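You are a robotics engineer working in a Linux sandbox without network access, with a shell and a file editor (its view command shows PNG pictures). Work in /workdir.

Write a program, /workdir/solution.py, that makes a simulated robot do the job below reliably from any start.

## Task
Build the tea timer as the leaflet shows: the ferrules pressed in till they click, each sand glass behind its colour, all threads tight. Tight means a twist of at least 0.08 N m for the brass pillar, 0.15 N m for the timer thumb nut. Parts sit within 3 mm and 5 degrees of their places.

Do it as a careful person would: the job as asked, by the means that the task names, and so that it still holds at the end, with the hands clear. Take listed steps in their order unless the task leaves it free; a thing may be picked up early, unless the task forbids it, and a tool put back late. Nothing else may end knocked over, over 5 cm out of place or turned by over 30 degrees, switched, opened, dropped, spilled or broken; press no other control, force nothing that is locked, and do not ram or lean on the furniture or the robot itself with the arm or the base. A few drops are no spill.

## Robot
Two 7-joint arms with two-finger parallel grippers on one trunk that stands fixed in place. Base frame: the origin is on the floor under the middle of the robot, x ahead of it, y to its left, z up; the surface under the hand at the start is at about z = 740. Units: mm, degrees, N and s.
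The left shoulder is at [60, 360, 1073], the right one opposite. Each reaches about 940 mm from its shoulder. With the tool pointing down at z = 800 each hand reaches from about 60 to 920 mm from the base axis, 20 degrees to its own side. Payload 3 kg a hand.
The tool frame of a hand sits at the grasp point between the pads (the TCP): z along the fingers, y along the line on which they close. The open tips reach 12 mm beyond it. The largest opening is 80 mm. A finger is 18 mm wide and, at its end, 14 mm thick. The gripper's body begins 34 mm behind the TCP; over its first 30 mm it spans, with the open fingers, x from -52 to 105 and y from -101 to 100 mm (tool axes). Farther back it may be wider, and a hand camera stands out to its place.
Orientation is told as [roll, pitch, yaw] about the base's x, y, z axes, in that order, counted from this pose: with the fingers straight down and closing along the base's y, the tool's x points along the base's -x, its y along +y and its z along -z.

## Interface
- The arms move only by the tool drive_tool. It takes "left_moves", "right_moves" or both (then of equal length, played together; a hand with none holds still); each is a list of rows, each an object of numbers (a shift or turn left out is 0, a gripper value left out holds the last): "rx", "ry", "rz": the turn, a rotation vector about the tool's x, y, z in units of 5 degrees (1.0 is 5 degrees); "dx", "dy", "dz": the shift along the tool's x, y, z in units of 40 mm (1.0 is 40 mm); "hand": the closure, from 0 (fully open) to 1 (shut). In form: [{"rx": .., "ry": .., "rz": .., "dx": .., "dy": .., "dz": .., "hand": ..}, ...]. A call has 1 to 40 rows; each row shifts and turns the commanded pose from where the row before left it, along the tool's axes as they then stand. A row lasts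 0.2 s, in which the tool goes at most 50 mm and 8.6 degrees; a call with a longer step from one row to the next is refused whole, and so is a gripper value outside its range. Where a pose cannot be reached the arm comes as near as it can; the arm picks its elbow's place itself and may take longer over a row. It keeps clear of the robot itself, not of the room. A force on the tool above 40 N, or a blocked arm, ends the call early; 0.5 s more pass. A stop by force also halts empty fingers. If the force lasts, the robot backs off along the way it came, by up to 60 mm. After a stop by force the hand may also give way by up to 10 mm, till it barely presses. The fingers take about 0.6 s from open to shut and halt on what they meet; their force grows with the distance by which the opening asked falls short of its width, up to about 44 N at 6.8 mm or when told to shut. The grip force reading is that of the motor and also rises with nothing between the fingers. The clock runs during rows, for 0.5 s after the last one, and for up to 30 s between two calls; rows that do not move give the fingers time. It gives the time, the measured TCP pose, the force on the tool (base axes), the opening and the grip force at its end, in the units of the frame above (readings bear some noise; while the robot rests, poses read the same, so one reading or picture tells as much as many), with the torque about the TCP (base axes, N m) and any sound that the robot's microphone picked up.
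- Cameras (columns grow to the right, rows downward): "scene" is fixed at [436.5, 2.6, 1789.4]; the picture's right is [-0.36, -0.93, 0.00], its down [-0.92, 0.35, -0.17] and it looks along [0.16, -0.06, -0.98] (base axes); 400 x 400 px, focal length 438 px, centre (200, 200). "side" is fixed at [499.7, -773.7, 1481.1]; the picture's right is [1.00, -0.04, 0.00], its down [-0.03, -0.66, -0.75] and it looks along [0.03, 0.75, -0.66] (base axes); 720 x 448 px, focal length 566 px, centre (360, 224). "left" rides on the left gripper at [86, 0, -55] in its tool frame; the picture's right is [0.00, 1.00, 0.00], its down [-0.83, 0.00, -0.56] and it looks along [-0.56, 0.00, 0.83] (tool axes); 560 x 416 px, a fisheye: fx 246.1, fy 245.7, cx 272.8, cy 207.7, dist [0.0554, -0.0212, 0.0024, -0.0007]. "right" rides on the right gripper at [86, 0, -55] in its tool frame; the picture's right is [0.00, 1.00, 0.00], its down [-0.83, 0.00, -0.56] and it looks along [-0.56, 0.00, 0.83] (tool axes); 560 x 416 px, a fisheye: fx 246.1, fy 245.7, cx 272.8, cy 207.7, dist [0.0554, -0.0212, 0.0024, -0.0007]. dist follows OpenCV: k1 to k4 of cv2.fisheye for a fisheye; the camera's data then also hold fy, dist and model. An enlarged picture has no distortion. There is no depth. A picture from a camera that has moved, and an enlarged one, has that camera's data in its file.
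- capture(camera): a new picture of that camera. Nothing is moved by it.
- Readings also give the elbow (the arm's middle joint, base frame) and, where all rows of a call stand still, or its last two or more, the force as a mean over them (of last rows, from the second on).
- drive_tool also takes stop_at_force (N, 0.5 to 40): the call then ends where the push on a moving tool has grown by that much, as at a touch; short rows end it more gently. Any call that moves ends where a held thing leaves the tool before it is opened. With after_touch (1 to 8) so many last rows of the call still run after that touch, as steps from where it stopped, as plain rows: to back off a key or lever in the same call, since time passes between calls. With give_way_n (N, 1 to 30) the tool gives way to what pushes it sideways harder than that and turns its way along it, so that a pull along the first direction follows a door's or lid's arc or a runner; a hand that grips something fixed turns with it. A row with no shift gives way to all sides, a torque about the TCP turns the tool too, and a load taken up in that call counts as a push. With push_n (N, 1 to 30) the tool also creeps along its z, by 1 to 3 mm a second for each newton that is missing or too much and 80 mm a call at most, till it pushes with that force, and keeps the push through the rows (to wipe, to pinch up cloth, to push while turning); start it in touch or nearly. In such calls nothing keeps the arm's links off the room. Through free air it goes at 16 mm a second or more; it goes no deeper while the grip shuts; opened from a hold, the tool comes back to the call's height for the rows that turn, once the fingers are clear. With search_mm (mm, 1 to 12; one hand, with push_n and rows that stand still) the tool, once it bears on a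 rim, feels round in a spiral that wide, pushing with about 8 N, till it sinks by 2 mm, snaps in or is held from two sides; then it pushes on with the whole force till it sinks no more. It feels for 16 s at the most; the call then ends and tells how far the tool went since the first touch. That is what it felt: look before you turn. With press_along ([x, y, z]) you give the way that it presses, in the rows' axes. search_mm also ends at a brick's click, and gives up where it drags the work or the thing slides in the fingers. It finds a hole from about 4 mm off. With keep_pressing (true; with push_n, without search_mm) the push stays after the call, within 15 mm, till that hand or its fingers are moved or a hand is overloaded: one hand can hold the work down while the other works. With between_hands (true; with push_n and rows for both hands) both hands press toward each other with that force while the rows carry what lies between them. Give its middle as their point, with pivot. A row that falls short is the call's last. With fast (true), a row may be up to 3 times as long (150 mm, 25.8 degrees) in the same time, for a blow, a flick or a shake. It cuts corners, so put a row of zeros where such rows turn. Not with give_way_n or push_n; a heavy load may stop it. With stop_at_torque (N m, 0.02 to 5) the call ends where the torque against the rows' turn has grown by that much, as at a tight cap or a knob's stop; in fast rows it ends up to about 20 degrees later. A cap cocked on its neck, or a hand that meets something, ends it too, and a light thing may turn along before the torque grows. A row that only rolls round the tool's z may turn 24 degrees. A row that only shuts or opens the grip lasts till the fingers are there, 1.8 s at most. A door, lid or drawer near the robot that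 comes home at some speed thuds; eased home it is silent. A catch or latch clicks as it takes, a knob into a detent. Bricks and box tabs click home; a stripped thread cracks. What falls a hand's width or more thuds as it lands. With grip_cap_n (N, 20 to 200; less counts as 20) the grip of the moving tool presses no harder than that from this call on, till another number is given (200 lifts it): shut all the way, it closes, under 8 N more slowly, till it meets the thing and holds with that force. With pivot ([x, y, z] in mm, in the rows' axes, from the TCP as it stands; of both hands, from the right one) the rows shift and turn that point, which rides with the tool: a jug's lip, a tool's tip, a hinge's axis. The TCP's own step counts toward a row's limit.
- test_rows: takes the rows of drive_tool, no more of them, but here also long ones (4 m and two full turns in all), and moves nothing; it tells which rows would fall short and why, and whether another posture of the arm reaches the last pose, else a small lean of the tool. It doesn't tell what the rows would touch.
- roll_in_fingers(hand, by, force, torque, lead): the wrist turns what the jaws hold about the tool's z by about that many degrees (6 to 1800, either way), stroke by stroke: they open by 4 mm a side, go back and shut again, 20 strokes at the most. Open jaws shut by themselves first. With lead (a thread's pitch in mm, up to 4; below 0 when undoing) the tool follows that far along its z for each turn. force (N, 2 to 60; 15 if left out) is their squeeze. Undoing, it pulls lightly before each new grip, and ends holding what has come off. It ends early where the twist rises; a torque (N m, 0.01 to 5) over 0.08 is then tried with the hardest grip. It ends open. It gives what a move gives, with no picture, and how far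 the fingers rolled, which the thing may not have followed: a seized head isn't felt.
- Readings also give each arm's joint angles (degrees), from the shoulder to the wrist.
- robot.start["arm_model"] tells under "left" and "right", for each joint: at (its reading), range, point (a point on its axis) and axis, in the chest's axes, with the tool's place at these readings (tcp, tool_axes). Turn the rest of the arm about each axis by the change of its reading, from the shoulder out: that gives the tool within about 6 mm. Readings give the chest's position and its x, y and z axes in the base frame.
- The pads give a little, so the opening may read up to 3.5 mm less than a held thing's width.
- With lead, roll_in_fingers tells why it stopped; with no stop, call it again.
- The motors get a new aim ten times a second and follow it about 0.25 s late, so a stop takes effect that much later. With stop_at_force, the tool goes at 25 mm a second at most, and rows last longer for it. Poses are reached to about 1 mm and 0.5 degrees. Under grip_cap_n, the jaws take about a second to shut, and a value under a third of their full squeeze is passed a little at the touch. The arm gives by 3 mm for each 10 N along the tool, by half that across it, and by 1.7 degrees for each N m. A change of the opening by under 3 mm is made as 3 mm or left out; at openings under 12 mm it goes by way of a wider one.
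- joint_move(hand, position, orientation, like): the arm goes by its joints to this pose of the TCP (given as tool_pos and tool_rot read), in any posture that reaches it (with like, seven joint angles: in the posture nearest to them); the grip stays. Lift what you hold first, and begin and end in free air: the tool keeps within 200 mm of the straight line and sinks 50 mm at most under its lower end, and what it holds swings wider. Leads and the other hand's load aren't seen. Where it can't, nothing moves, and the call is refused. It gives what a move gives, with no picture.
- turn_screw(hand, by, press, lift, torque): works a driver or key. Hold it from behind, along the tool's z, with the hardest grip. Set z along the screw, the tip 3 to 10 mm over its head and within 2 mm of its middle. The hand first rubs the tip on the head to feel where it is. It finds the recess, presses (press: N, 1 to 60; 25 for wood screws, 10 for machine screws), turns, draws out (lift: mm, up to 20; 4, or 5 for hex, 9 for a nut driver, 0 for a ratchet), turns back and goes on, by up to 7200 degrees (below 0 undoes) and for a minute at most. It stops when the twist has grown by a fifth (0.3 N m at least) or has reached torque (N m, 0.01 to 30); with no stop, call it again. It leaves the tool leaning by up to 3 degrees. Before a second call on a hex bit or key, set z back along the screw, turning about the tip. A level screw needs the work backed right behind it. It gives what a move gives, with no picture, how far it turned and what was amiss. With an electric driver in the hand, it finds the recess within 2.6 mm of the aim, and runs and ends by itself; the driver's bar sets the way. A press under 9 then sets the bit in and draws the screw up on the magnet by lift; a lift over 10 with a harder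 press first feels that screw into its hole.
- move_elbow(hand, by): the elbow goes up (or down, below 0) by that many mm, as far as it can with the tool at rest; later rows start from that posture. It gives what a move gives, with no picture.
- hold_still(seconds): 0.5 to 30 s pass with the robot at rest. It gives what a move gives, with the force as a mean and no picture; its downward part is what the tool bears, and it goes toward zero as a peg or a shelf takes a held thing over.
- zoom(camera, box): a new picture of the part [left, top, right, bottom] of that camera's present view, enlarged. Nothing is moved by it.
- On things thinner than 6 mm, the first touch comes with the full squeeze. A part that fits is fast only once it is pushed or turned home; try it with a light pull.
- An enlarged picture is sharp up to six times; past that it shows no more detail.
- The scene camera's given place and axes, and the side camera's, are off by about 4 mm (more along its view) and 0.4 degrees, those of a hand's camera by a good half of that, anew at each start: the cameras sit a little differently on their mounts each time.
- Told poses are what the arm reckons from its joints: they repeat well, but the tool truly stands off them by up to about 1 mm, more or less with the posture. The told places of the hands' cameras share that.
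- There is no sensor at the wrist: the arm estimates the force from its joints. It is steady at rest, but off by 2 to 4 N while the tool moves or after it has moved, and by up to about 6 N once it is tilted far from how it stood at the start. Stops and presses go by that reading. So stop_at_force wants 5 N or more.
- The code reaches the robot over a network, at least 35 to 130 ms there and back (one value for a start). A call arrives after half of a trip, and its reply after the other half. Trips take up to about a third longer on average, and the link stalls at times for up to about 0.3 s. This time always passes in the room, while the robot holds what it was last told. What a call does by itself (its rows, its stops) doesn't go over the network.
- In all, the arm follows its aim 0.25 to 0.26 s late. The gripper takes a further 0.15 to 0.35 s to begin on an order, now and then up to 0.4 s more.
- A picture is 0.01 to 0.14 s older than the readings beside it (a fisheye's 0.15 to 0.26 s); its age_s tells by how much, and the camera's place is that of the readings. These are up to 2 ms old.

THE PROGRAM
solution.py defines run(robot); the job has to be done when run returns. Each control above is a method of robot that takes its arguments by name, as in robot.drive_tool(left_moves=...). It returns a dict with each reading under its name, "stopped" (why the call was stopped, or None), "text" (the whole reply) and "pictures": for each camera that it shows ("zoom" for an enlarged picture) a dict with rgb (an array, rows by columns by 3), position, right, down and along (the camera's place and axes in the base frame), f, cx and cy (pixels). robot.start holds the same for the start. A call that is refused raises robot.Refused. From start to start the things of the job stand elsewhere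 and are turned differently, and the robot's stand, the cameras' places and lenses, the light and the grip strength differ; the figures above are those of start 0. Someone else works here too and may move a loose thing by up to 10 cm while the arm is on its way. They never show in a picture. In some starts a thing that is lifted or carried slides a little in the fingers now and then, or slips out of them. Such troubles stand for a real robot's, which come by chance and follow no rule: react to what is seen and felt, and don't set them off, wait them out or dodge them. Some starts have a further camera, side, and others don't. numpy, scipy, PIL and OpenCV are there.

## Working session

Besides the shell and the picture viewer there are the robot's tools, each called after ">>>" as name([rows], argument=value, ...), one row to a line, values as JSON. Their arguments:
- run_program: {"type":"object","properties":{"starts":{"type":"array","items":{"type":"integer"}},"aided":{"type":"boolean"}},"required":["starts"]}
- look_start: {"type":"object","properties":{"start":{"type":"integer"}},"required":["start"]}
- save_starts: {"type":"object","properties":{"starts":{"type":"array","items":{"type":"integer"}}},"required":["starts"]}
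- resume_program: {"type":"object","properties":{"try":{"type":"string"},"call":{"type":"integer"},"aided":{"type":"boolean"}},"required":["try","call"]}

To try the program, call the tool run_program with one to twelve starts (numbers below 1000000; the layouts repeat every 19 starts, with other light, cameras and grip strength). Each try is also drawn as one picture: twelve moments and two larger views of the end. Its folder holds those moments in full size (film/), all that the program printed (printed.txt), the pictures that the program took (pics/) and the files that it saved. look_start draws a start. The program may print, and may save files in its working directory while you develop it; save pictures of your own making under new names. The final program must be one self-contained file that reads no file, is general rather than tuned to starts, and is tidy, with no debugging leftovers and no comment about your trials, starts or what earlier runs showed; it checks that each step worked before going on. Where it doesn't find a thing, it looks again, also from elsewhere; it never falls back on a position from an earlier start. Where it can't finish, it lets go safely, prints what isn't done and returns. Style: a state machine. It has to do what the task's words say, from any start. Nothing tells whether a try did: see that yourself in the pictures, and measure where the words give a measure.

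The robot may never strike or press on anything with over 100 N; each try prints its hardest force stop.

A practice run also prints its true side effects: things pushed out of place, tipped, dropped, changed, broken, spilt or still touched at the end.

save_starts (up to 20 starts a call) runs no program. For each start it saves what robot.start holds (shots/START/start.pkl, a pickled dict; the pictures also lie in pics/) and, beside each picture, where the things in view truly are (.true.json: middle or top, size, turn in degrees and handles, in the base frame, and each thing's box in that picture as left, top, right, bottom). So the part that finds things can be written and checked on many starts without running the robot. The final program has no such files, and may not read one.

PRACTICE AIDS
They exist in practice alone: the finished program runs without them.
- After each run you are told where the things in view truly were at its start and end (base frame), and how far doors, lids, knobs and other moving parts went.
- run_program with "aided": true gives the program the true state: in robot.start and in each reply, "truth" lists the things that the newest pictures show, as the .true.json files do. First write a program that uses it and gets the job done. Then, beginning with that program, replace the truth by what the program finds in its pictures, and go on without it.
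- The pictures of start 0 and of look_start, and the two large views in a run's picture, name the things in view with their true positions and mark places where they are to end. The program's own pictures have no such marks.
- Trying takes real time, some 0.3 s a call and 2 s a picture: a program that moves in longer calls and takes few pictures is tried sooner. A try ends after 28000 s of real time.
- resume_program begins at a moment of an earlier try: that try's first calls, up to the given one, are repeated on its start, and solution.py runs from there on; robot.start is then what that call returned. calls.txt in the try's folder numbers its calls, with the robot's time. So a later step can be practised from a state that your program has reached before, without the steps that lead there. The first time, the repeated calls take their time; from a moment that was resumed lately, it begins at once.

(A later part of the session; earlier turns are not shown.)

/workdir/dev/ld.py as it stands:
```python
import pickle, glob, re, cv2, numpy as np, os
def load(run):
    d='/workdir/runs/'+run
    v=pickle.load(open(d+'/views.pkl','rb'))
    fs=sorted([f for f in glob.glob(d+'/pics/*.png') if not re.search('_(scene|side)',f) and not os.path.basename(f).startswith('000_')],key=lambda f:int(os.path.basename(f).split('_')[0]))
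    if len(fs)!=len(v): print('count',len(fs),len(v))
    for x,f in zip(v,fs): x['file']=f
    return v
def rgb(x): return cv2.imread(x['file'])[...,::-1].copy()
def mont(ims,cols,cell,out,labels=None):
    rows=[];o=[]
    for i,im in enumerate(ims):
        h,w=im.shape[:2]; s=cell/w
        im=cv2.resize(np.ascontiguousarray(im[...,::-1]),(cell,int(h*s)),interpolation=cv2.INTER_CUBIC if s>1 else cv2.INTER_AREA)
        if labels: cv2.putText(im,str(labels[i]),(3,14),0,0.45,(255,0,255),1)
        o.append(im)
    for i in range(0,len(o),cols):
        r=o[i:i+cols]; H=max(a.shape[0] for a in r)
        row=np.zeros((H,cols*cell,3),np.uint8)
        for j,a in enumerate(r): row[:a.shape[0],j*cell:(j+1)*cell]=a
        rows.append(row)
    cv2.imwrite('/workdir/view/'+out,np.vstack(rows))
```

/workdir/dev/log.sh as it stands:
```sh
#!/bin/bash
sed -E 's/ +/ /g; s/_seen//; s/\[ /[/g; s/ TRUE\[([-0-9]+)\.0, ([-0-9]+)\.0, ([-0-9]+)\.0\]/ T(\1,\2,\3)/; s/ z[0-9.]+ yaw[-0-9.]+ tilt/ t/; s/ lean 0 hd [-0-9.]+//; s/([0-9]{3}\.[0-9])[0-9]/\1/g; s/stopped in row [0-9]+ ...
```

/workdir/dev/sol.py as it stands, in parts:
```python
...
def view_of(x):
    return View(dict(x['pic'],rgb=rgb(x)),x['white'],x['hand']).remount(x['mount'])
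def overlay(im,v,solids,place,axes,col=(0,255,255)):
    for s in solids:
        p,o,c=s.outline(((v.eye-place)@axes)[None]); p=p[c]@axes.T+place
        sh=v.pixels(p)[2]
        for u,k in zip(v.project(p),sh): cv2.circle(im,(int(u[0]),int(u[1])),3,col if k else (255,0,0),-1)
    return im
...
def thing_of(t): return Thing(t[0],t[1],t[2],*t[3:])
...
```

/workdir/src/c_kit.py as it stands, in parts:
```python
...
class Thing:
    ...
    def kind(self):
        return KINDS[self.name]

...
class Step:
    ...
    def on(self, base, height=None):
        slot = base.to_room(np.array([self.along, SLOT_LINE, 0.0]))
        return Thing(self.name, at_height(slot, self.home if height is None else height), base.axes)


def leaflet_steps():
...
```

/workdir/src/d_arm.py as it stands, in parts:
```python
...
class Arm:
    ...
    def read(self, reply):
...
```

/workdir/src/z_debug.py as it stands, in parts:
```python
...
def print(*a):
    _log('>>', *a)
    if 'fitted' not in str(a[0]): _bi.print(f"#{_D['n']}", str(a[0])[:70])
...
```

>>> run_program(starts=[115,116,117,118,120,121,122,123])

```text
start 115: the program ran to its end; ended at 1413 s after 511 calls; force stops 0; side effects: none; picture: runs/030_start115/film.png
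truly, at the start (base frame, mm): timer base middle [505.0, -101.0, 756.0], turned 0.0 degrees; green sand glass middle [734.0, 99.0, 791.0], turned -100.0 degrees; yellow sand glass middle [725.0, 45.0, 791.0], turned -100.0 degrees; red sand glass middle [743.0, 153.0, 791.0], turned -100.0 degrees; walnut bar middle [749.0, -89.0, 747.0], turned -178.0 degrees; brass pillar middle [763.0, -234.0, 804.0], turned -88.0 degrees; timer thumb nut middle [637.0, -164.0, 748.0], turned 90.0 degrees; brass pillar middle [766.0, -314.0, 804.0], turned -88.0 degrees; timer thumb nut middle [513.0, -310.0, 748.0], turned 158.0 degrees; brass ferrule middle [672.0, -24.0, 749.0], turned -133.0 degrees; brass ferrule middle [542.0, 140.0, 749.0], turned -169.0 degrees; brass ferrule middle [653.0, 276.0, 749.0], turned -87.0 degrees; glass holder middle [734.0, 99.0, 752.0], turned -100.0 degrees; pillar board middle [764.0, -274.0, 750.0], turned -88.0 degrees
truly, at the end (base frame, mm): timer base middle [492.0, -96.0, 756.0], turned -4.0 degrees; green sand glass middle [455.0, -88.0, 804.0], turned -19.0 degrees; yellow sand glass middle [493.0, -90.0, 804.0], turned -49.0 degrees; red sand glass middle [530.0, -92.0, 804.0], turned 100.0 degrees; walnut bar middle [492.0, -90.0, 852.0], turned 176.0 degrees; brass pillar middle [415.0, -85.0, 816.0], turned -76.0 degrees; timer thumb nut middle [570.0, -95.0, 867.0], turned 18.0 degrees; brass pillar middle [570.0, -95.0, 816.0], turned -71.0 degrees; timer thumb nut middle [415.0, -85.0, 867.0], turned -177.0 degrees; brass ferrule middle [493.0, -90.0, 764.0], turned -177.0 degrees; brass ferrule middle [456.0, -88.0, 764.0], turned 147.0 degrees; brass ferrule middle [529.0, -93.0, 764.0], turned 95.0 degrees
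#508 the tea timer is built
#511 END t=1412 undone 0 surveys 1 mem 230MB

start 116: the program ran to its end; ended at 1405 s after 537 calls; force stops 0; side effects: none; picture: runs/030_start116/film.png
truly, at the start (base frame, mm): timer base middle [732.0, -83.0, 756.0], turned 149.0 degrees; green sand glass middle [762.0, 198.0, 791.0], turned -115.0 degrees; yellow sand glass middle [739.0, 148.0, 791.0], turned -115.0 degrees; red sand glass middle [786.0, 248.0, 791.0], turned -115.0 degrees; walnut bar middle [484.0, -185.0, 747.0], turned -21.0 degrees; brass pillar middle [767.0, -298.0, 804.0], turned -109.0 degrees; timer thumb nut middle [493.0, -62.0, 748.0], turned -18.0 degrees; brass pillar middle [741.0, -373.0, 804.0], turned -109.0 degrees; timer thumb nut middle [605.0, -384.0, 748.0], turned -118.0 degrees; brass ferrule middle [535.0, -2.0, 749.0], turned -126.0 degrees; brass ferrule middle [506.0, 151.0, 749.0], turned 89.0 degrees; brass ferrule middle [636.0, 86.0, 749.0], turned -70.0 degrees; glass holder middle [762.0, 198.0, 752.0], turned -115.0 degrees; pillar board middle [754.0, -335.0, 750.0], turned -109.0 degrees
truly, at the end (base frame, mm): timer base middle [731.0, -83.0, 756.0], turned 149.0 degrees; green sand glass middle [760.0, -108.0, 804.0], turned -67.0 degrees; yellow sand glass middle [727.0, -89.0, 804.0], turned -142.0 degrees; red sand glass middle [696.0, -69.0, 804.0], turned -127.0 degrees; walnut bar middle [728.0, -89.0, 852.0], turned -32.0 degrees; brass pillar middle [794.0, -129.0, 816.0], turned -95.0 degrees; timer thumb nut middle [794.0, -129.0, 867.0], turned -117.0 degrees; brass pillar middle [661.0, -48.0, 816.0], turned -80.0 degrees; timer thumb nut middle [661.0, -48.0,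 867.0], turned 176.0 degrees; brass ferrule middle [696.0, -69.0, 764.0], turned 132.0 degrees; brass ferrule middle [759.0, -108.0, 764.0], turned -172.0 degrees; brass ferrule middle [728.0, -88.0, 764.0], turned -9.0 degrees
#206 align: the part slipped out of the right hand
#534 the tea timer is built
#537 END t=1405 undone 0 surveys 2 mem 269MB

start 117: the program ran to its end; ended at 1587 s after 532 calls; force stops 1, the hardest at 40 N; side effects: none; picture: runs/030_start117/film.png
truly, at the start (base frame, mm): timer base middle [575.0, -41.0, 756.0], turned -12.0 degrees; green sand glass middle [686.0, 163.0, 791.0], turned -77.0 degrees; yellow sand glass middle [698.0, 110.0, 791.0], turned -77.0 degrees; red sand glass middle [673.0, 217.0, 791.0], turned -77.0 degrees; walnut bar middle [388.0, -198.0, 747.0], turned -2.0 degrees; brass pillar middle [650.0, -167.0, 804.0], turned -83.0 degrees; timer thumb nut middle [754.0, -161.0, 748.0], turned 9.0 degrees; brass pillar middle [661.0, -246.0, 804.0], turned -83.0 degrees; timer thumb nut middle [641.0, -328.0, 748.0], turned -27.0 degrees; brass ferrule middle [598.0, 50.0, 749.0], turned -93.0 degrees; brass ferrule middle [544.0, 163.0, 749.0], turned -8.0 degrees; brass ferrule middle [581.0, 309.0, 749.0], turned -63.0 degrees; glass holder middle [686.0, 163.0, 752.0], turned -77.0 degrees; pillar board middle [655.0, -207.0, 750.0], turned -83.0 degrees; leaflet middle [905.0, 84.0, 873.0], turned -88.0 degrees
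truly, at the end (base frame, mm): timer base middle [564.0, -31.0, 756.0], turned -15.0 degrees; green sand glass middle [529.0, -15.0, 804.0], turned -39.0 degrees; yellow sand glass middle [565.0, -25.0, 804.0], turned -40.0 degrees; red sand glass middle [601.0, -34.0, 804.0], turned 120.0 degrees; walnut bar middle [564.0, -25.0, 852.0], turned -15.0 degrees; brass pillar middle [490.0, -5.0, 816.0], turned -72.0 degrees; timer thumb nut middle [490.0, -5.0, 867.0], turned 25.0 degrees; brass pillar middle [640.0, -45.0, 816.0], turned -66.0 degrees; timer thumb nut middle [640.0, -45.0, 867.0], turned -40.0 degrees; brass ferrule middle [565.0, -25.0, 764.0], turned -109.0 degrees; brass ferrule middle [529.0, -15.0, 764.0], turned -66.0 degrees; brass ferrule middle [601.0, -34.0, 764.0], turned 103.0 degrees; caddy middle [450.0, -880.0, 775.0], turned 0.0 degrees
#207 grasp: the ferrule is not in the fingers
#529 the tea timer is built
#532 END t=1587 undone 0 surveys 2 mem 246MB

start 118: the program ran to its end; ended at 1751 s after 657 calls; force stops 2, the hardest at 42 N; side effects: none; picture: runs/030_start118/film.png
truly, at the start (base frame, mm): timer base middle [663.0, -157.0, 756.0], turned -73.0 degrees; green sand glass middle [716.0, 118.0, 791.0], turned -74.0 degrees; yellow sand glass middle [732.0, 65.0, 791.0], turned -74.0 degrees; red sand glass middle [701.0, 171.0, 791.0], turned -74.0 degrees; walnut bar middle [368.0, -299.0, 747.0], turned 75.0 degrees; brass pillar middle [650.0, -355.0, 804.0], turned -54.0 degrees; timer thumb nut middle [409.0, -11.0, 748.0], turned -93.0 degrees; brass pillar middle [698.0, -420.0, 804.0], turned -54.0 degrees; timer thumb nut middle [547.0, -285.0, 748.0], turned 169.0 degrees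; brass ferrule middle [466.0, 0.0, 749.0], turned -61.0 degrees; brass ferrule middle [583.0, 24.0, 749.0], turned 6.0 degrees; brass ferrule middle [604.0, 104.0, 749.0], turned -68.0 degrees; pillar board middle [674.0, -387.0, 750.0], turned -54.0 degrees; glass holder middle [716.0, 118.0, 752.0], turned -74.0 degrees; leaflet middle [896.0, -93.0, 873.0], turned -88.0 degrees
truly, at the end (base frame, mm): timer base middle [659.0, -163.0, 756.0], turned -73.0 degrees; green sand glass middle [654.0, -126.0, 804.0], turned -100.0 degrees; yellow sand glass middle [665.0, -161.0, 804.0], turned -30.0 degrees; red sand glass middle [675.0, -196.0, 804.0], turned -172.0 degrees; walnut bar middle [665.0, -160.0, 852.0], turned 107.0 degrees; brass pillar middle [688.0, -235.0, 816.0], turned -42.0 degrees; timer thumb nut middle [642.0, -86.0, 867.0], turned -121.0 degrees; brass pillar middle [642.0, -86.0, 816.0], turned -2.0 degrees; timer thumb nut middle [688.0, -235.0, 867.0], turned 156.0 degrees; brass ferrule middle [676.0, -196.0, 764.0], turned -40.0 degrees; brass ferrule middle [665.0, -161.0, 764.0], turned 12.0 degrees; brass ferrule middle [654.0, -125.0, 764.0], turned -170.0 degrees; pillar board middle [674.0, -387.0, 750.0], turned -54.0 degrees
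#251 align: the base is not where it was
#313 align: the base is not where it was
#365 grasp: the ferrule is not in the fingers
#654 the tea timer is built
#657 END t=1751 undone 0 surveys 4 mem 247MB

start 120: the program ran to its end; ended at 1297 s after 476 calls; force stops 1, the hardest at 42 N; side effects: none; picture: runs/030_start120/film.png
truly, at the start (base frame, mm): timer base middle [723.0, -75.0, 756.0], turned 76.0 degrees; green sand glass middle [719.0, 157.0, 791.0], turned -98.0 degrees; yellow sand glass middle [711.0, 103.0, 791.0], turned -98.0 degrees; red sand glass middle [726.0, 212.0, 791.0], turned -98.0 degrees; walnut bar middle [526.0, -196.0, 747.0], turned -50.0 degrees; brass pillar middle [764.0, -242.0, 804.0], turned -74.0 degrees; timer thumb nut middle [636.0, -215.0, 748.0], turned 168.0 degrees; brass pillar middle [786.0, -319.0, 804.0], turned -74.0 degrees; timer thumb nut middle [621.0, -405.0, 748.0], turned 90.0 degrees; brass ferrule middle [534.0, -39.0, 749.0], turned -128.0 degrees; brass ferrule middle [603.0, 100.0, 749.0], turned -82.0 degrees; brass ferrule middle [565.0, 174.0, 749.0], turned 155.0 degrees; glass holder middle [719.0, 157.0, 752.0], turned -98.0 degrees; pillar board middle [775.0, -280.0, 750.0], turned -74.0 degrees
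truly, at the end (base frame, mm): timer base middle [721.0, -74.0, 756.0], turned 76.0 degrees; green sand glass middle [706.0, -108.0, 804.0], turned -96.0 degrees; yellow sand glass middle [716.0, -73.0, 804.0], turned -160.0 degrees; red sand glass middle [724.0, -37.0, 804.0], turned -176.0 degrees; walnut bar middle [715.0, -73.0, 852.0], turned 77.0 degrees; brass pillar middle [697.0, -149.0, 816.0], turned -126.0 degrees; timer thumb nut middle [733.0, 3.0, 867.0], turned -159.0 degrees; brass pillar middle [733.0, 3.0, 816.0], turned -52.0 degrees; timer thumb nut middle [697.0, -149.0, 867.0], turned 160.0 degrees; brass ferrule middle [706.0, -109.0, 764.0], turned -83.0 degrees; brass ferrule middle [724.0, -37.0, 764.0], turned 140.0 degrees; brass ferrule middle [715.0, -73.0, 764.0], turned -158.0 degrees
#473 the tea timer is built
#476 END t=1297 undone 0 surveys 1 mem 232MB

start 121: the program ran to its end; ended at 1464 s after 632 calls; force stops 0; side effects: none; picture: runs/030_start121/film.png
truly, at the start (base frame, mm): timer base middle [630.0, 76.0, 756.0], turned -86.0 degrees; green sand glass middle [660.0, 369.0, 791.0], turned -104.0 degrees; yellow sand glass middle [648.0, 316.0, 791.0], turned -104.0 degrees; red sand glass middle [673.0, 422.0, 791.0], turned -104.0 degrees; walnut bar middle [433.0, -17.0, 747.0], turned -16.0 degrees; brass pillar middle [751.0, 18.0, 804.0], turned -102.0 degrees; timer thumb nut middle [641.0, 246.0, 748.0], turned -75.0 degrees; brass pillar middle [734.0, -60.0, 804.0], turned -102.0 degrees; timer thumb nut middle [489.0, 101.0, 748.0], turned -17.0 degrees; brass ferrule middle [478.0, 161.0, 749.0], turned -46.0 degrees; brass ferrule middle [521.0, 265.0, 749.0], turned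 124.0 degrees; brass ferrule middle [467.0, 358.0, 749.0], turned -89.0 degrees; glass holder middle [660.0, 369.0, 752.0], turned -104.0 degrees; pillar board middle [742.0, -21.0, 750.0], turned -102.0 degrees
truly, at the end (base frame, mm): timer base middle [625.0, 76.0, 756.0], turned -85.0 degrees; green sand glass middle [627.0, 113.0, 804.0], turned -112.0 degrees; yellow sand glass middle [631.0, 76.0, 804.0], turned -164.0 degrees; red sand glass middle [633.0, 39.0, 804.0], turned -173.0 degrees; walnut bar middle [630.0, 77.0, 852.0], turned -85.0 degrees; brass pillar middle [637.0, -1.0, 816.0], turned -106.0 degrees; timer thumb nut middle [637.0, -1.0, 867.0], turned -47.0 degrees; brass pillar middle [624.0, 154.0, 816.0], turned -82.0 degrees; timer thumb nut middle [624.0, 154.0, 867.0], turned -64.0 degrees; brass ferrule middle [628.0, 113.0, 764.0], turned -61.0 degrees; brass ferrule middle [631.0, 76.0, 764.0], turned 83.0 degrees; brass ferrule middle [634.0, 40.0, 764.0], turned 17.0 degrees; caddy middle [450.0, -780.0, 775.0], turned 0.0 degrees; glass holder middle [661.0, 369.0, 752.0], turned -104.0 degrees; honey middle [420.0, -865.0, 768.0], turned -20.0 degrees
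#249 grasp: the part slipped out of the left hand
#296 grasp: the part slipped out of the left hand
#502 grasp: the nut is not in the fingers
#629 the tea timer is built
#632 END t=1464 undone 0 surveys 4 mem 246MB

start 122: the program ran to its end; ended at 2481 s after 1209 calls; force stops 1, the hardest at 41 N; side effects: none; picture: runs/030_start122/film.png
truly, at the start (base frame, mm): timer base middle [653.0, 107.0, 756.0], turned 3.0 degrees; green sand glass middle [739.0, 291.0, 791.0], turned -66.0 degrees; yellow sand glass middle [761.0, 240.0, 791.0], turned -66.0 degrees; red sand glass middle [717.0, 341.0, 791.0], turned -66.0 degrees; walnut bar middle [543.0, -144.0, 747.0], turned -72.0 degrees; brass pillar middle [758.0, -179.0, 804.0], turned -75.0 degrees; timer thumb nut middle [823.0, 40.0, 748.0], turned -120.0 degrees; brass pillar middle [779.0, -257.0, 804.0], turned -75.0 degrees; timer thumb nut middle [723.0, -53.0, 748.0], turned 69.0 degrees; brass ferrule middle [482.0, 145.0, 749.0], turned 80.0 degrees; brass ferrule middle [580.0, 256.0, 749.0], turned 2.0 degrees; brass ferrule middle [647.0, 208.0, 749.0], turned -99.0 degrees; glass holder middle [739.0, 291.0, 752.0], turned -66.0 degrees; pillar board middle [768.0, -218.0, 750.0], turned -75.0 degrees
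truly, at the end (base frame, mm): timer base middle [653.0, 107.0, 756.0], turned 2.0 degrees; green sand glass middle [616.0, 112.0, 804.0], turned -24.0 degrees; yellow sand glass middle [653.0, 113.0, 804.0], turned -14.0 degrees; red sand glass middle [689.0, 115.0, 804.0], turned 126.0 degrees; walnut bar middle [652.0, 113.0, 861.0], turned 3.0 degrees; brass pillar middle [575.0, 110.0, 816.0], turned -69.0 degrees; timer thumb nut middle [421.0, -81.0, 748.0], turned 122.0 degrees; brass pillar middle [731.0, 116.0, 816.0], turned -60.0 degrees; timer thumb nut middle [574.0, 110.0, 869.0], turned -8.0 degrees; brass ferrule middle [653.0, 113.0, 764.0], turned 157.0 degrees; brass ferrule middle [616.0, 112.0, 764.0], turned 60.0 degrees; brass ferrule middle [690.0, 115.0, 764.0], turned 66.0 degrees; caddy middle [500.0, -830.0, 775.0], turned 0.0 degrees
#251 grasp: the part slipped out of the left hand
#423 align: the part slipped out of the left hand
#532 grasp: the left arm was stopped: stopped in row 4 (left hand): the for
#569 align: it found no way there; nothing moved
#626 align: the part slipped out of the left hand
#675 rescue: the part slipped out of the right hand
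#790 insert: the left arm was stopped: stopped in row 2 (left hand): the fo
#887 insert: the left arm was stopped: stopped in row 2 (left hand): the fo
#944 align: the part slipped out of the left hand
#992 rescue: the part slipped out of the right hand
#1079 insert: the left arm was stopped: stopped in row 2 (left hand): the fo
#1139 align: the base is not where it was
#1197 align: the base is not where it was
#1197 not done: nut
#1208 END t=2481 undone 1 surveys 13 mem 250MB

start 123: the program ran to its end; ended at 1394 s after 473 calls; force stops 0; side effects: none; picture: runs/030_start123/film.png
truly, at the start (base frame, mm): timer base middle [440.0, 95.0, 756.0], turned 90.0 degrees; green sand glass middle [713.0, 150.0, 791.0], turned -69.0 degrees; yellow sand glass middle [733.0, 98.0, 791.0], turned -69.0 degrees; red sand glass middle [694.0, 201.0, 791.0], turned -69.0 degrees; walnut bar middle [682.0, -285.0, 747.0], turned 90.0 degrees; brass pillar middle [784.0, -117.0, 804.0], turned -91.0 degrees; timer thumb nut middle [734.0, -42.0, 748.0], turned 11.0 degrees; brass pillar middle [783.0, -197.0, 804.0], turned -91.0 degrees; timer thumb nut middle [623.0, -49.0, 748.0], turned 17.0 degrees; brass ferrule middle [534.0, 20.0, 749.0], turned 18.0 degrees; brass ferrule middle [588.0, 107.0, 749.0], turned -58.0 degrees; brass ferrule middle [676.0, 290.0, 749.0], turned -123.0 degrees; pillar board middle [784.0, -157.0, 750.0], turned -91.0 degrees; leaflet middle [960.0, -105.0, 873.0], turned -82.0 degrees; glass holder middle [713.0, 150.0, 752.0], turned -69.0 degrees
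truly, at the end (base frame, mm): timer base middle [439.0, 95.0, 756.0], turned 89.0 degrees; green sand glass middle [433.0, 58.0, 804.0], turned -102.0 degrees; yellow sand glass middle [433.0, 95.0, 804.0], turned -131.0 degrees; red sand glass middle [434.0, 132.0, 804.0], turned -131.0 degrees; walnut bar middle [433.0, 94.0, 852.0], turned 89.0 degrees; brass pillar middle [434.0, 173.0, 816.0], turned -55.0 degrees; timer thumb nut middle [434.0, 173.0, 867.0], turned 27.0 degrees; brass pillar middle [432.0, 17.0, 816.0], turned -31.0 degrees; timer thumb nut middle [432.0, 17.0, 867.0], turned 69.0 degrees; brass ferrule middle [434.0, 132.0, 764.0], turned -63.0 degrees; brass ferrule middle [432.0, 58.0, 764.0], turned -4.0 degrees; brass ferrule middle [433.0, 95.0, 764.0], turned 157.0 degrees
#470 the tea timer is built
#473 END t=1394 undone 0 surveys 1 mem 228MB
```

```bash
cd /workdir; dev/log.sh 030_start122 | awk '/choose: bar/{n++} n>0' | grep -v -e 'calibrate: C' -e 'choose: [ER]' | cut -c1-200 | sed -n 1,62p
```

```text
 #410 885s choose: bar 0 left cost 4 angles [0. 0. -71.74] open 50
 #413 base: [652.5 105.7] 2.43 sc1.00
 #417 standing: bar mid[541.5 -144.8 747.5] z740.1 sc0.82
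 #423 912 drive p[593.0, 9.6, 915.8] F[-0.5, -0.8, 0.8] gap 0.0 the held thing left the tool; the commanded pose is now the measured one ['heard: thud']
>> align: the part slipped out of the left hand
 #449 948s survey: base(653,106) nut(722,-53) nut(822,39) board(766,-217) holde(738,289) bar(590,-13) leafl(990,120) cpu6
 #449 948s choose: bar 0 left cost 4 angles [0. 0. -43.7] open 50
 #452 base: [652.4 105.6 ] 2.43 sc1.00
 #456 standing: bar mid[590.1 -13.56 747.7] z740.2 sc0.88
 #464 glasses: True [0.92, 1.0, 1.0]
 #466 held: foot [-0.21 0. 12.87] -> [0.48 -0.11 12.37] turn [0.01 1.01 -0.05] gap 35.5 mid[649.2 180.4 911.7] sc[0.64 0.15 0.19 -0.04]
 #470 986s bring: miss [-0.34 -0.1 -0.11] off [0.34 -0.11] lean 0.3
 #471 991 drive p[652.6, 111.9, 862.4] F[0.2, -0.7, 0.6] gap 35.5 TOUCH row 19 
 #472 992 drive p[652.8, 111.9, 862.6] F[0.1, -0.2, 1.2] gap 35.5 TOUCH row 4 
 #473 993s insert: INSPECT
 #478 base: [652.6 105.9] 2.39 sc0.92
 #478 sunk: bar mid[652.1 111.9 852.4 ] z844.9 sc0.92
>> bar fitted
 #478 998s inspect: CHOOSE left
 #478 998s choose: nut -78.0 right cost 2 angles [0. 0. 45.] open 35
 #483 standing: nut mid[722.6 -53.91 748.5] z740.1 sc0.86
 #491 base: [653.3 106.9] 2.72 sc0.98
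 #493 held: foot [0.13 -0. 15.63] -> [0.38 0.16 15.95] turn [-0.01 0.55 -0. ] gap 21.1 mid[573.8 108.4 910.6] sc[0.76 0.77 0.02 -0. ]
 #496 base: [653.2 106.8] 2.71 sc0.97
 #498 1030s bring: miss [-0.1 0.77 0.35] off [0.1 0.77] lean 0.1
 #499 1032 drive p[575.1, 109.3, 884.5] F[0.2, -0.1, -0.2] gap 21.1 TOUCH row 7 
 #500 1033 drive p[575.1, 109.2, 884.4] F[0.1, -0.2, 0.1] gap 21.1 TOUCH row 4 
 #503 1037s bring: miss [0.17 -0.23 -0.55] off [-1.18 -0.23] lean 0.1
 #504 1039 drive p[574.9, 108.2, 880.9] F[1.8, -0.6, 0.2] gap 21.1 TOUCH row 9 
 #505 1040s insert: INSPECT
 #510 base: [653.0 106.7] 2.72 sc0.97
 #510 sunk: nut mid[574.9 109. 872.2] z863.8 sc0.97
 #510 1044s inspect: SCREW right
 #514 1113 roll_ p[575.5, 108.7, 876.6] F[1.9, -0.9, -0.7] gap 34.6 1040.0 
 #515 1171 roll_ p[574.5, 109.8, 876.8] F[0.8, 0.3, 1.5] gap 33.9 545.0 TIGHT 
 #517 1173 drive p[574.4, 110.0, 876.8] F[1.2, 0.7, 1.8] gap 21.1 TWIST 
 #524 base: [652.4 107.3] 2.73 sc0.97
 #524 sunk: nut mid[574.0 109.4 868.1] z859.7 sc0.97
>> nut fitted
 #524 1180s inspect: CHOOSE right
 #524 1180s choose: nut 78.0 left cost 16 angles [0. -22. 0.] open 35
 #529 standing: nut mid[821.8 39.11 748.7] z740.3 sc0.92
 #531 1199 drive p[822.8, 40.4, 772.8] F[2.7, -2.0, 2.1] gap 35.5 TOUCH row 6 
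 #532 1201 drive p[822.3, 40.5, 769.9] F[0.3, -0.8, 0.4] gap 35.5 TOUCH row 4 
>> grasp: the left arm was stopped: the force on the tool changed by as much as was asked; the commanded pose now lies on the row's line, as far along as the tool got
 #558 1241s survey: base(652,107) nut(822,39) board(766,-217) holde(738,289) leafl(990,120)
 #558 1241s choose: nut 78.0 left cost 16 angles [0. 22. -180.] open 35
 #562 standing: nut mid[823.2 39.33 748.8] z740.3 sc0.76
>> align: it found no way there; nothing moved
 #574 1288 drive p[420.7, -81.4, 757.4] F[-0.6, 0.0, 1.3] gap 21.4 TOUCH row 31 
 #575 1290 drive p[420.5, -81.5, 757.2] F[-0.5, -0.3, 1.2] gap 21.4 TOUCH row 4 
 #577 1293s set_down: [420. -80. 740.] [0.1 22.1 -74.9]
 #602 1328s survey: base(652,107) board(766,-217) holde(738,289) nut(420,-80,748,l0?) leafl(990,120)
 #614 examine_views: nut mid[420.4 -81.83 748.5 ] z740.0 sc0.84 way 0.198
 #614 1348s choose: nut 78.0 left cost 2 angles [0. 0. -50.] open 35
 #620 standing: nut mid[419.5 -81.87 748.4] z739.9 sc0.73
 #626 1380 drive p[556.2, 5.0, 919.4] F[-0.6, -0.4, -0.3] gap 0.0 the held thing left the tool; the commanded pose is now the measured one ['heard: thud']
>> align: the part slipped out of the left hand
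 #652 1415s survey: base(652,107) board(766,-217) holde(738,289) nut(465,-135,748,l0?) leafl(990,120)
 #664 examine_views: nut mid[466.3 -134.5 748.7] z757.2 lean 179 hd 115.2 sc0.78 way 0.195
 #672 1459s lift: right cost 5 at [467.5 -132.4 757.5 ] [0. 50. 60.] gap 20.8
 #675 1462 drive p[459.9, -120.1, 921.9] F[1.7, -2.7, -0.5] gap 0.0 the held thing left the tool; the commanded pose is now the measured one ['heard: thud']
```

View /workdir/runs/030_start122/film.png

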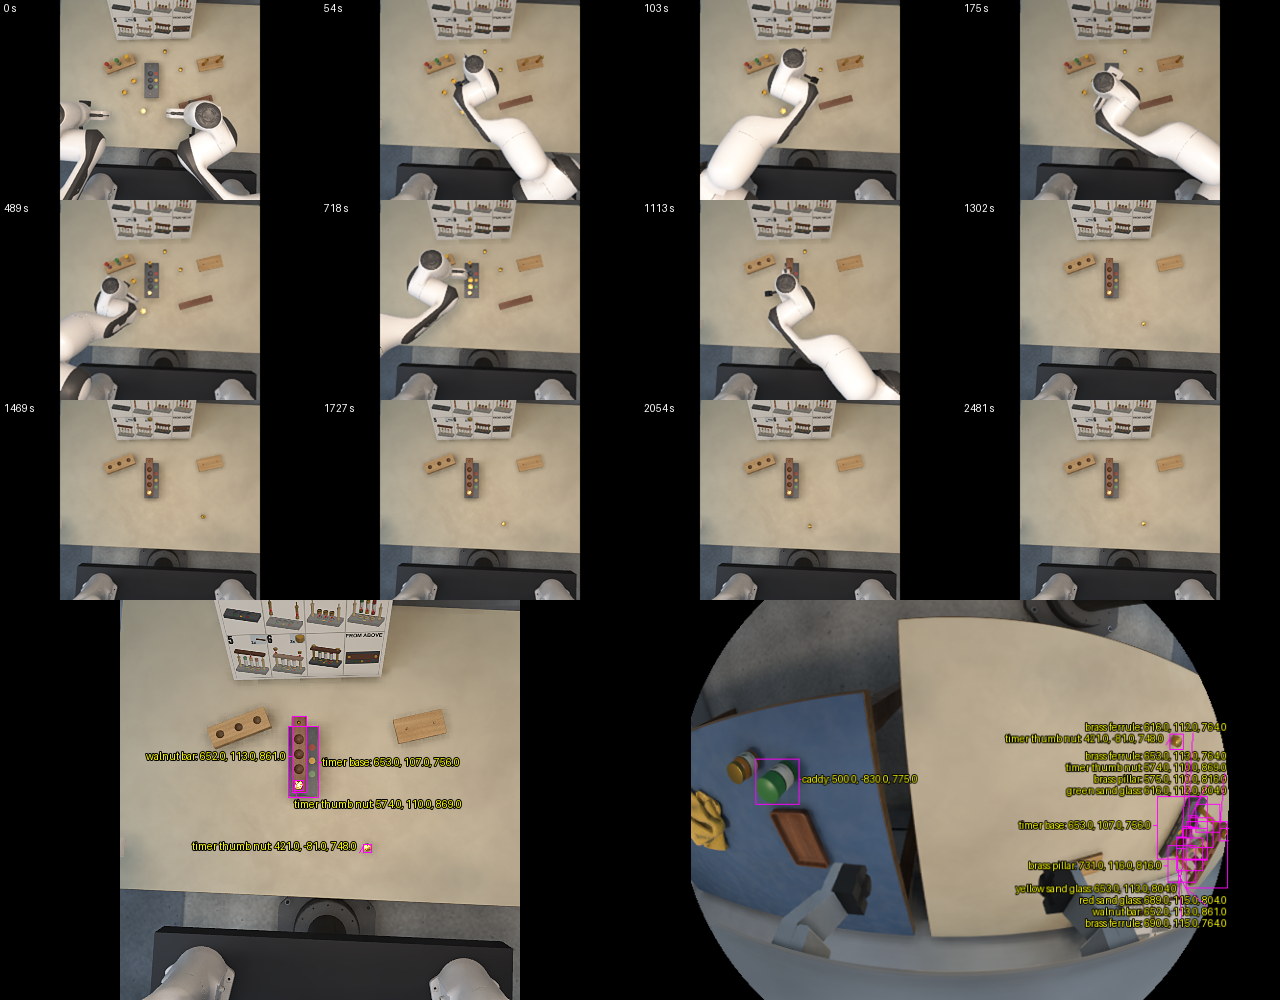

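```bash
cd /workdir; dev/log.sh 030_start122 | awk '/#675/{n++} n>0' | grep -v -e 'calibrate: C' -e 'choose: [ER]' -e survey: -e examine_views -e standing| cut -c1-170 | sed -n 1,32p; grep -n "hardest\|40 N" runs/030_start122/log.txt | head; dev/log.sh 030_start122 | grep -E 'F\[.*(above|force on the tool)' | cut -c1-200; python - <<'EOF'
exec(open('/workdir/dev/sol.py').read())
V=load('030_start122')
print([(x['n'],x['state'],x['side'],os.path.basename(x['file'])) for x in V if 520<x['n']<570])
print([(x['n'],x['state'],x['side'],os.path.basename(x['file'])) for x in V if 775<x['n']<792])
EOF
```

```text
 #675 1462 drive p[459.9, -120.1, 921.9] F[1.7, -2.7, -0.5] gap 0.0 the held thing left the tool; the commanded pose is now the measured one ['heard: thud']
>> rescue: the part slipped out of the right hand
 #721 1543s lift: right cost 4 at [466.5 -187.0 757.5 ] [0. 50. 45.] gap 20.8
 #726 1562 drive p[429.2, -63.4, 757.2] F[-0.1, -1.7, 0.7] gap 20.8 TOUCH row 31 
 #728 1565s set_down: [420. -60. 740.] [0.1 -23.6 160. ]
 #748 1611s lift: right cost 14 at [421.5 -55.79 757.5 ] [0. -24. -20.24] gap 21.1
 #755 1633s set_down: [420. -60. 740.] [-0.4 50. 74.8]
 #768 1652s choose: nut 78.0 left cost 3 angles [0. 0. -50.] open 35
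 #782 base: [652.0 106.6] 2.35 sc1.00
 #784 held: foot [0.45 0. 15.97] -> [1.11 0.89 18.09] turn [-0.1 0.55 0. ] gap 20.8 mid[730.5 115.6 909.2] sc[0.78 0.78 0.79 0. ]
 #787 base: [651.6 106.4] 2.35 sc1.00
 #789 1693 drive p[728.8, 116.8, 897.1] F[-1.0, -1.8, 1.2] gap 20.8 TOUCH row 2 
 #790 1694 drive p[728.8, 116.8, 897.1] F[-0.8, -1.7, 1.3] gap 20.8 TOUCH row 2 
>> insert: the left arm was stopped: the force on the tool changed by as much as was asked; the commanded pose now lies on the row's line, as far along as the tool got
 #796 1714 drive p[420.6, -81.4, 758.7] F[-1.8, -1.4, 0.1] gap 20.8 TOUCH row 30 
 #797 1715 drive p[420.7, -81.5, 758.7] F[-1.9, -1.2, 0.0] gap 20.8 TOUCH row 4 
 #799 1718s set_down: [420. -80. 740.] [0. -0.7 -49.7]
 #836 1777s choose: nut 78.0 left cost 26 angles [0. 0. -100.] open 35
 #850 base: [651.8 106.6] 2.29 sc0.99
 #852 held: foot [1.02 0. 16.88] -> [1.67 -0.53 17.71] turn [0.07 0.5 0. ] gap 21.1 mid[728.5 115.2 910.8] sc[0.83 0.8 0. 0. ]
 #855 base: [651.9 106.4] 2.35 sc0.98
 #857 1818s bring: miss [-0.31 -0.65 -4.29] off [0.29 -0.64] lean 0.3
 #858 1819 drive p[731.4, 116.4, 895.5] F[-0.3, -2.1, 1.2] gap 21.1 TOUCH row 4 
 #861 1822s bring: miss [-0.09 0.31 -3.87] off [-0.95 0.3 ] lean 0.1
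 #862 1824 drive p[729.9, 116.5, 895.2] F[-0.6, -2.6, 0.8] gap 21.1 TOUCH row 4 
 #865 1827s bring: miss [-0.43 0.22 -4.17] off [1.39 0.21] lean 0.1
 #866 1828 drive p[732.0, 117.3, 895.4] F[-0.6, -2.3, 0.8] gap 21.1 TOUCH row 4 
 #869 1831s bring: miss [0.06 -0.13 -3.97] off [-0.12 -1.03] lean 0.3
 #870 1833 drive p[731.0, 115.7, 895.2] F[-0.1, -1.2, 0.3] gap 21.1 TOUCH row 4 
 #873 1836s bring: miss [-0.42 0.36 -4.07] off [0.39 1.25] lean 0.0
 #874 1837 drive p[730.6, 118.0, 895.2] F[0.2, -2.5, 1.7] gap 21.1 TOUCH row 4 
 #875 1838s insert: ALIGN
 #235 602 drive p[653.4, 112.1, 785.0] F[0.3, 0.6, 5.2] gap 9.9 the force on the tool passed its limit at 41 N ['heard: snap']
[(524, 'inspect', 'right', '570_zoom.png'), (529, 'find', 'left', '575_zoom.png'), (541, 'survey', 'right', '587_right.png'), (544, 'survey', 'right', '590_right.png'), (547, 'survey', 'right', '593_right.png'), (551, 'survey', 'left', '597_left.png'), (554, 'survey', 'left', '600_left.png'), (557, 'survey', 'left', '603_left.png'), (562, 'find', 'left', '608_zoom.png')]
[(782, 'align', 'left', '834_zoom.png'), (784, 'align', 'left', '836_zoom.png'), (787, 'align', 'left', '839_zoom.png')]
```

```bash
cd /workdir/runs/030_start122/pics; python - <<'EOF'
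import cv2,numpy as np
ims=[cv2.resize(cv2.imread(f),(420,420) if 'zoom' in f else (565,420)) for f in ('575_zoom.png','603_left.png','608_zoom.png')]
ims2=[cv2.resize(cv2.imread(f),(420,420) if 'zoom' in f else (565,420)) for f in ('834_zoom.png','593_right.png','839_zoom.png')]
cv2.imwrite('/workdir/view/m.png',np.vstack([np.hstack(ims),np.hstack(ims2)]))
EOF
sed -n 528,540p ../calls.txt; sed -n 562,570p ../calls.txt
```

```text
528 1194.8 s drive_tool
529 1194.9 s zoom
530 1197.4 s drive_tool
531 1199.3 s drive_tool
532 1200.8 s drive_tool
533 1202.0 s drive_tool
534 1205.3 s drive_tool
535 1206.1 s drive_tool
536 1206.9 s drive_tool
537 1211.3 s drive_tool
538 1211.5 s capture
539 1213.9 s drive_tool
540 1215.5 s drive_tool
562 1256.8 s zoom
563 1259.2 s drive_tool
564 1261.2 s drive_tool
565 1262.7 s drive_tool
566 1264.7 s drive_tool
567 1266.7 s drive_tool
568 1269.7 s drive_tool
569 1270.7 s drive_tool
570 1272.0 s drive_tool
```

View /workdir/view/m.png

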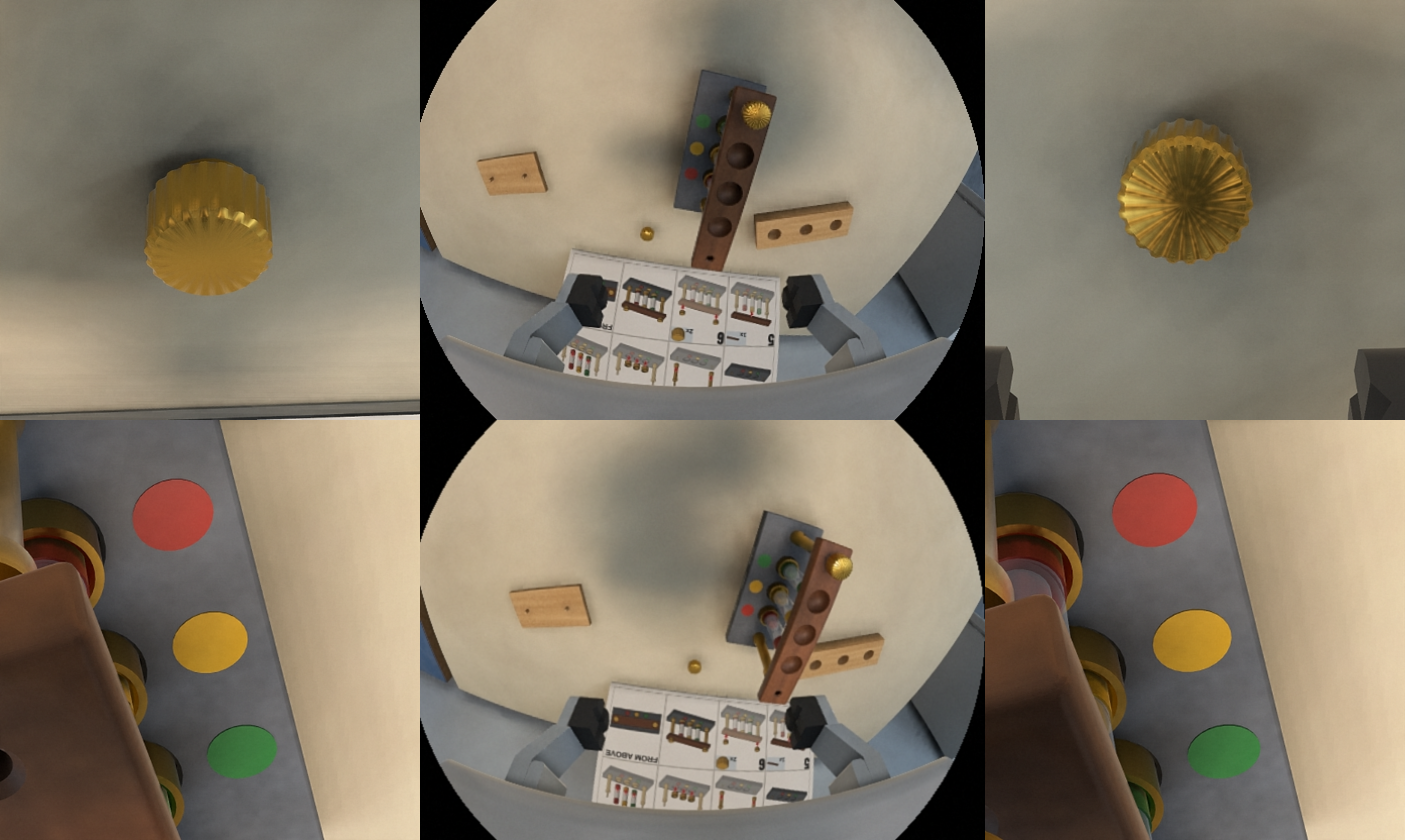

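```bash
cd /workdir; python - <<'EOF'
exec(open('/workdir/dev/sol.py').read())
V=[x for x in load('030_start122') if 476<x['n']<526 and x['state']!='find']
ims=[]
for x in V:
    v=view_of(x); im=np.ascontiguousarray(rgb(x)[...,::-1])
    b=[thing_of(t) for t in x['things'] if t[0]=='base'][0]
    bar=leaflet_steps()[8].on(b)
    overlay(im,v,bar.kind.solids,bar.place,bar.axes)
    ims.append(cv2.resize(im,(450,450))); print(x['n'],x['state'],x['side'])
cv2.imwrite('view/m.png',np.vstack([np.hstack(ims[:3]),np.hstack(ims[3:6])]))
EOF
grep -h "sunk_seen: nut" runs/030_start1*/log.txt | awk '{for(i=1;i<=NF;i++) if($i ~ /^z8/) printf "%s ", $i}'; echo; grep -h "roll_" runs/030_start12[0-3]/log.txt | cut -c1-110 | awk '$0 ~ / 87[0-9]\./' | head -20
```

```text
478 inspect left
491 align right
493 align right
496 align right
510 inspect right
524 inspect right
z864.2 z858.4 z863.2 z857.5 z864.4 z859.2 z864.4 z858.6 z864.3 z858.3 z863.6 z857.9 z863.8 z857.6 z863.9 z858.4 z864.8 z859.0 z864.4 z858.9 z863.6 z857.6 z864.1 z858.6 z863.8 z859.7 z863.9 z858.3 z863.4 z858.1 
      #424 950 roll_ p[696.9, -149.4, 878.3] F[0.1, 0.3, 1.1] gap 33.0 1100.0  
      #425 1011 roll_ p[696.7, -149.5, 877.2] F[-0.2, 0.2, -0.1] gap 34.0 900.0  
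      #426 1073 roll_ p[696.8, -149.4, 876.7] F[-1.4, 0.4, -0.1] gap 34.0 621.0 TIGHT  
      #462 1182 roll_ p[734.7, 2.4, 877.4] F[0.1, 0.5, -2.7] gap 34.2 1080.0  
      #463 1244 roll_ p[734.8, 2.3, 874.5] F[-2.6, 1.1, 0.2] gap 34.2 890.0  
      #464 1279 roll_ p[733.0, 2.7, 874.1] F[0.4, -0.5, 0.3] gap 34.0 246.0 TIGHT  
      #577 1129 roll_ p[627.9, 155.3, 876.9] F[0.6, 0.8, 1.6] gap 33.2 1100.0  
      #578 1190 roll_ p[627.0, 155.4, 874.7] F[0.2, 0.4, 1.3] gap 34.2 900.0  
      #579 1223 roll_ p[627.2, 155.5, 874.3] F[0.6, 0.1, 1.4] gap 33.8 135.0 TIGHT  
      #618 1333 roll_ p[639.1, -0.2, 877.3] F[0.0, -0.1, 0.9] gap 34.0 1100.0  
      #619 1393 roll_ p[639.7, -0.3, 875.2] F[0.7, 0.4, 3.2] gap 33.2 900.0  
      #620 1448 roll_ p[638.5, 1.0, 874.0] F[1.2, 0.6, 1.3] gap 34.0 393.0 TIGHT  
      #514 1113 roll_ p[575.5, 108.7, 876.6] F[1.9, -0.9, -0.7] gap 34.6 1040.0  
      #515 1171 roll_ p[574.5, 109.8, 876.8] F[0.8, 0.3, 1.5] gap 33.9 545.0 TIGHT  
      #413 1023 roll_ p[432.4, 17.9, 876.2] F[-1.6, -1.1, -1.1] gap 34.7 1070.0  
      #414 1085 roll_ p[432.3, 18.1, 874.9] F[-1.3, -0.2, -0.2] gap 34.4 900.0  
      #415 1154 roll_ p[431.6, 18.6, 873.5] F[-2.3, 0.8, -1.1] gap 34.4 890.0  
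      #459 1278 roll_ p[435.6, 172.9, 876.5] F[0.3, -0.8, -0.2] gap 33.3 1080.0  
      #460 1339 roll_ p[434.5, 173.3, 875.5] F[-1.1, -0.5, -0.5] gap 34.2 900.0  
      #461 1377 roll_ p[434.8, 173.2, 875.3] F[-0.9, 1.4, -1.1] gap 33.9 275.0 TIGHT  
```

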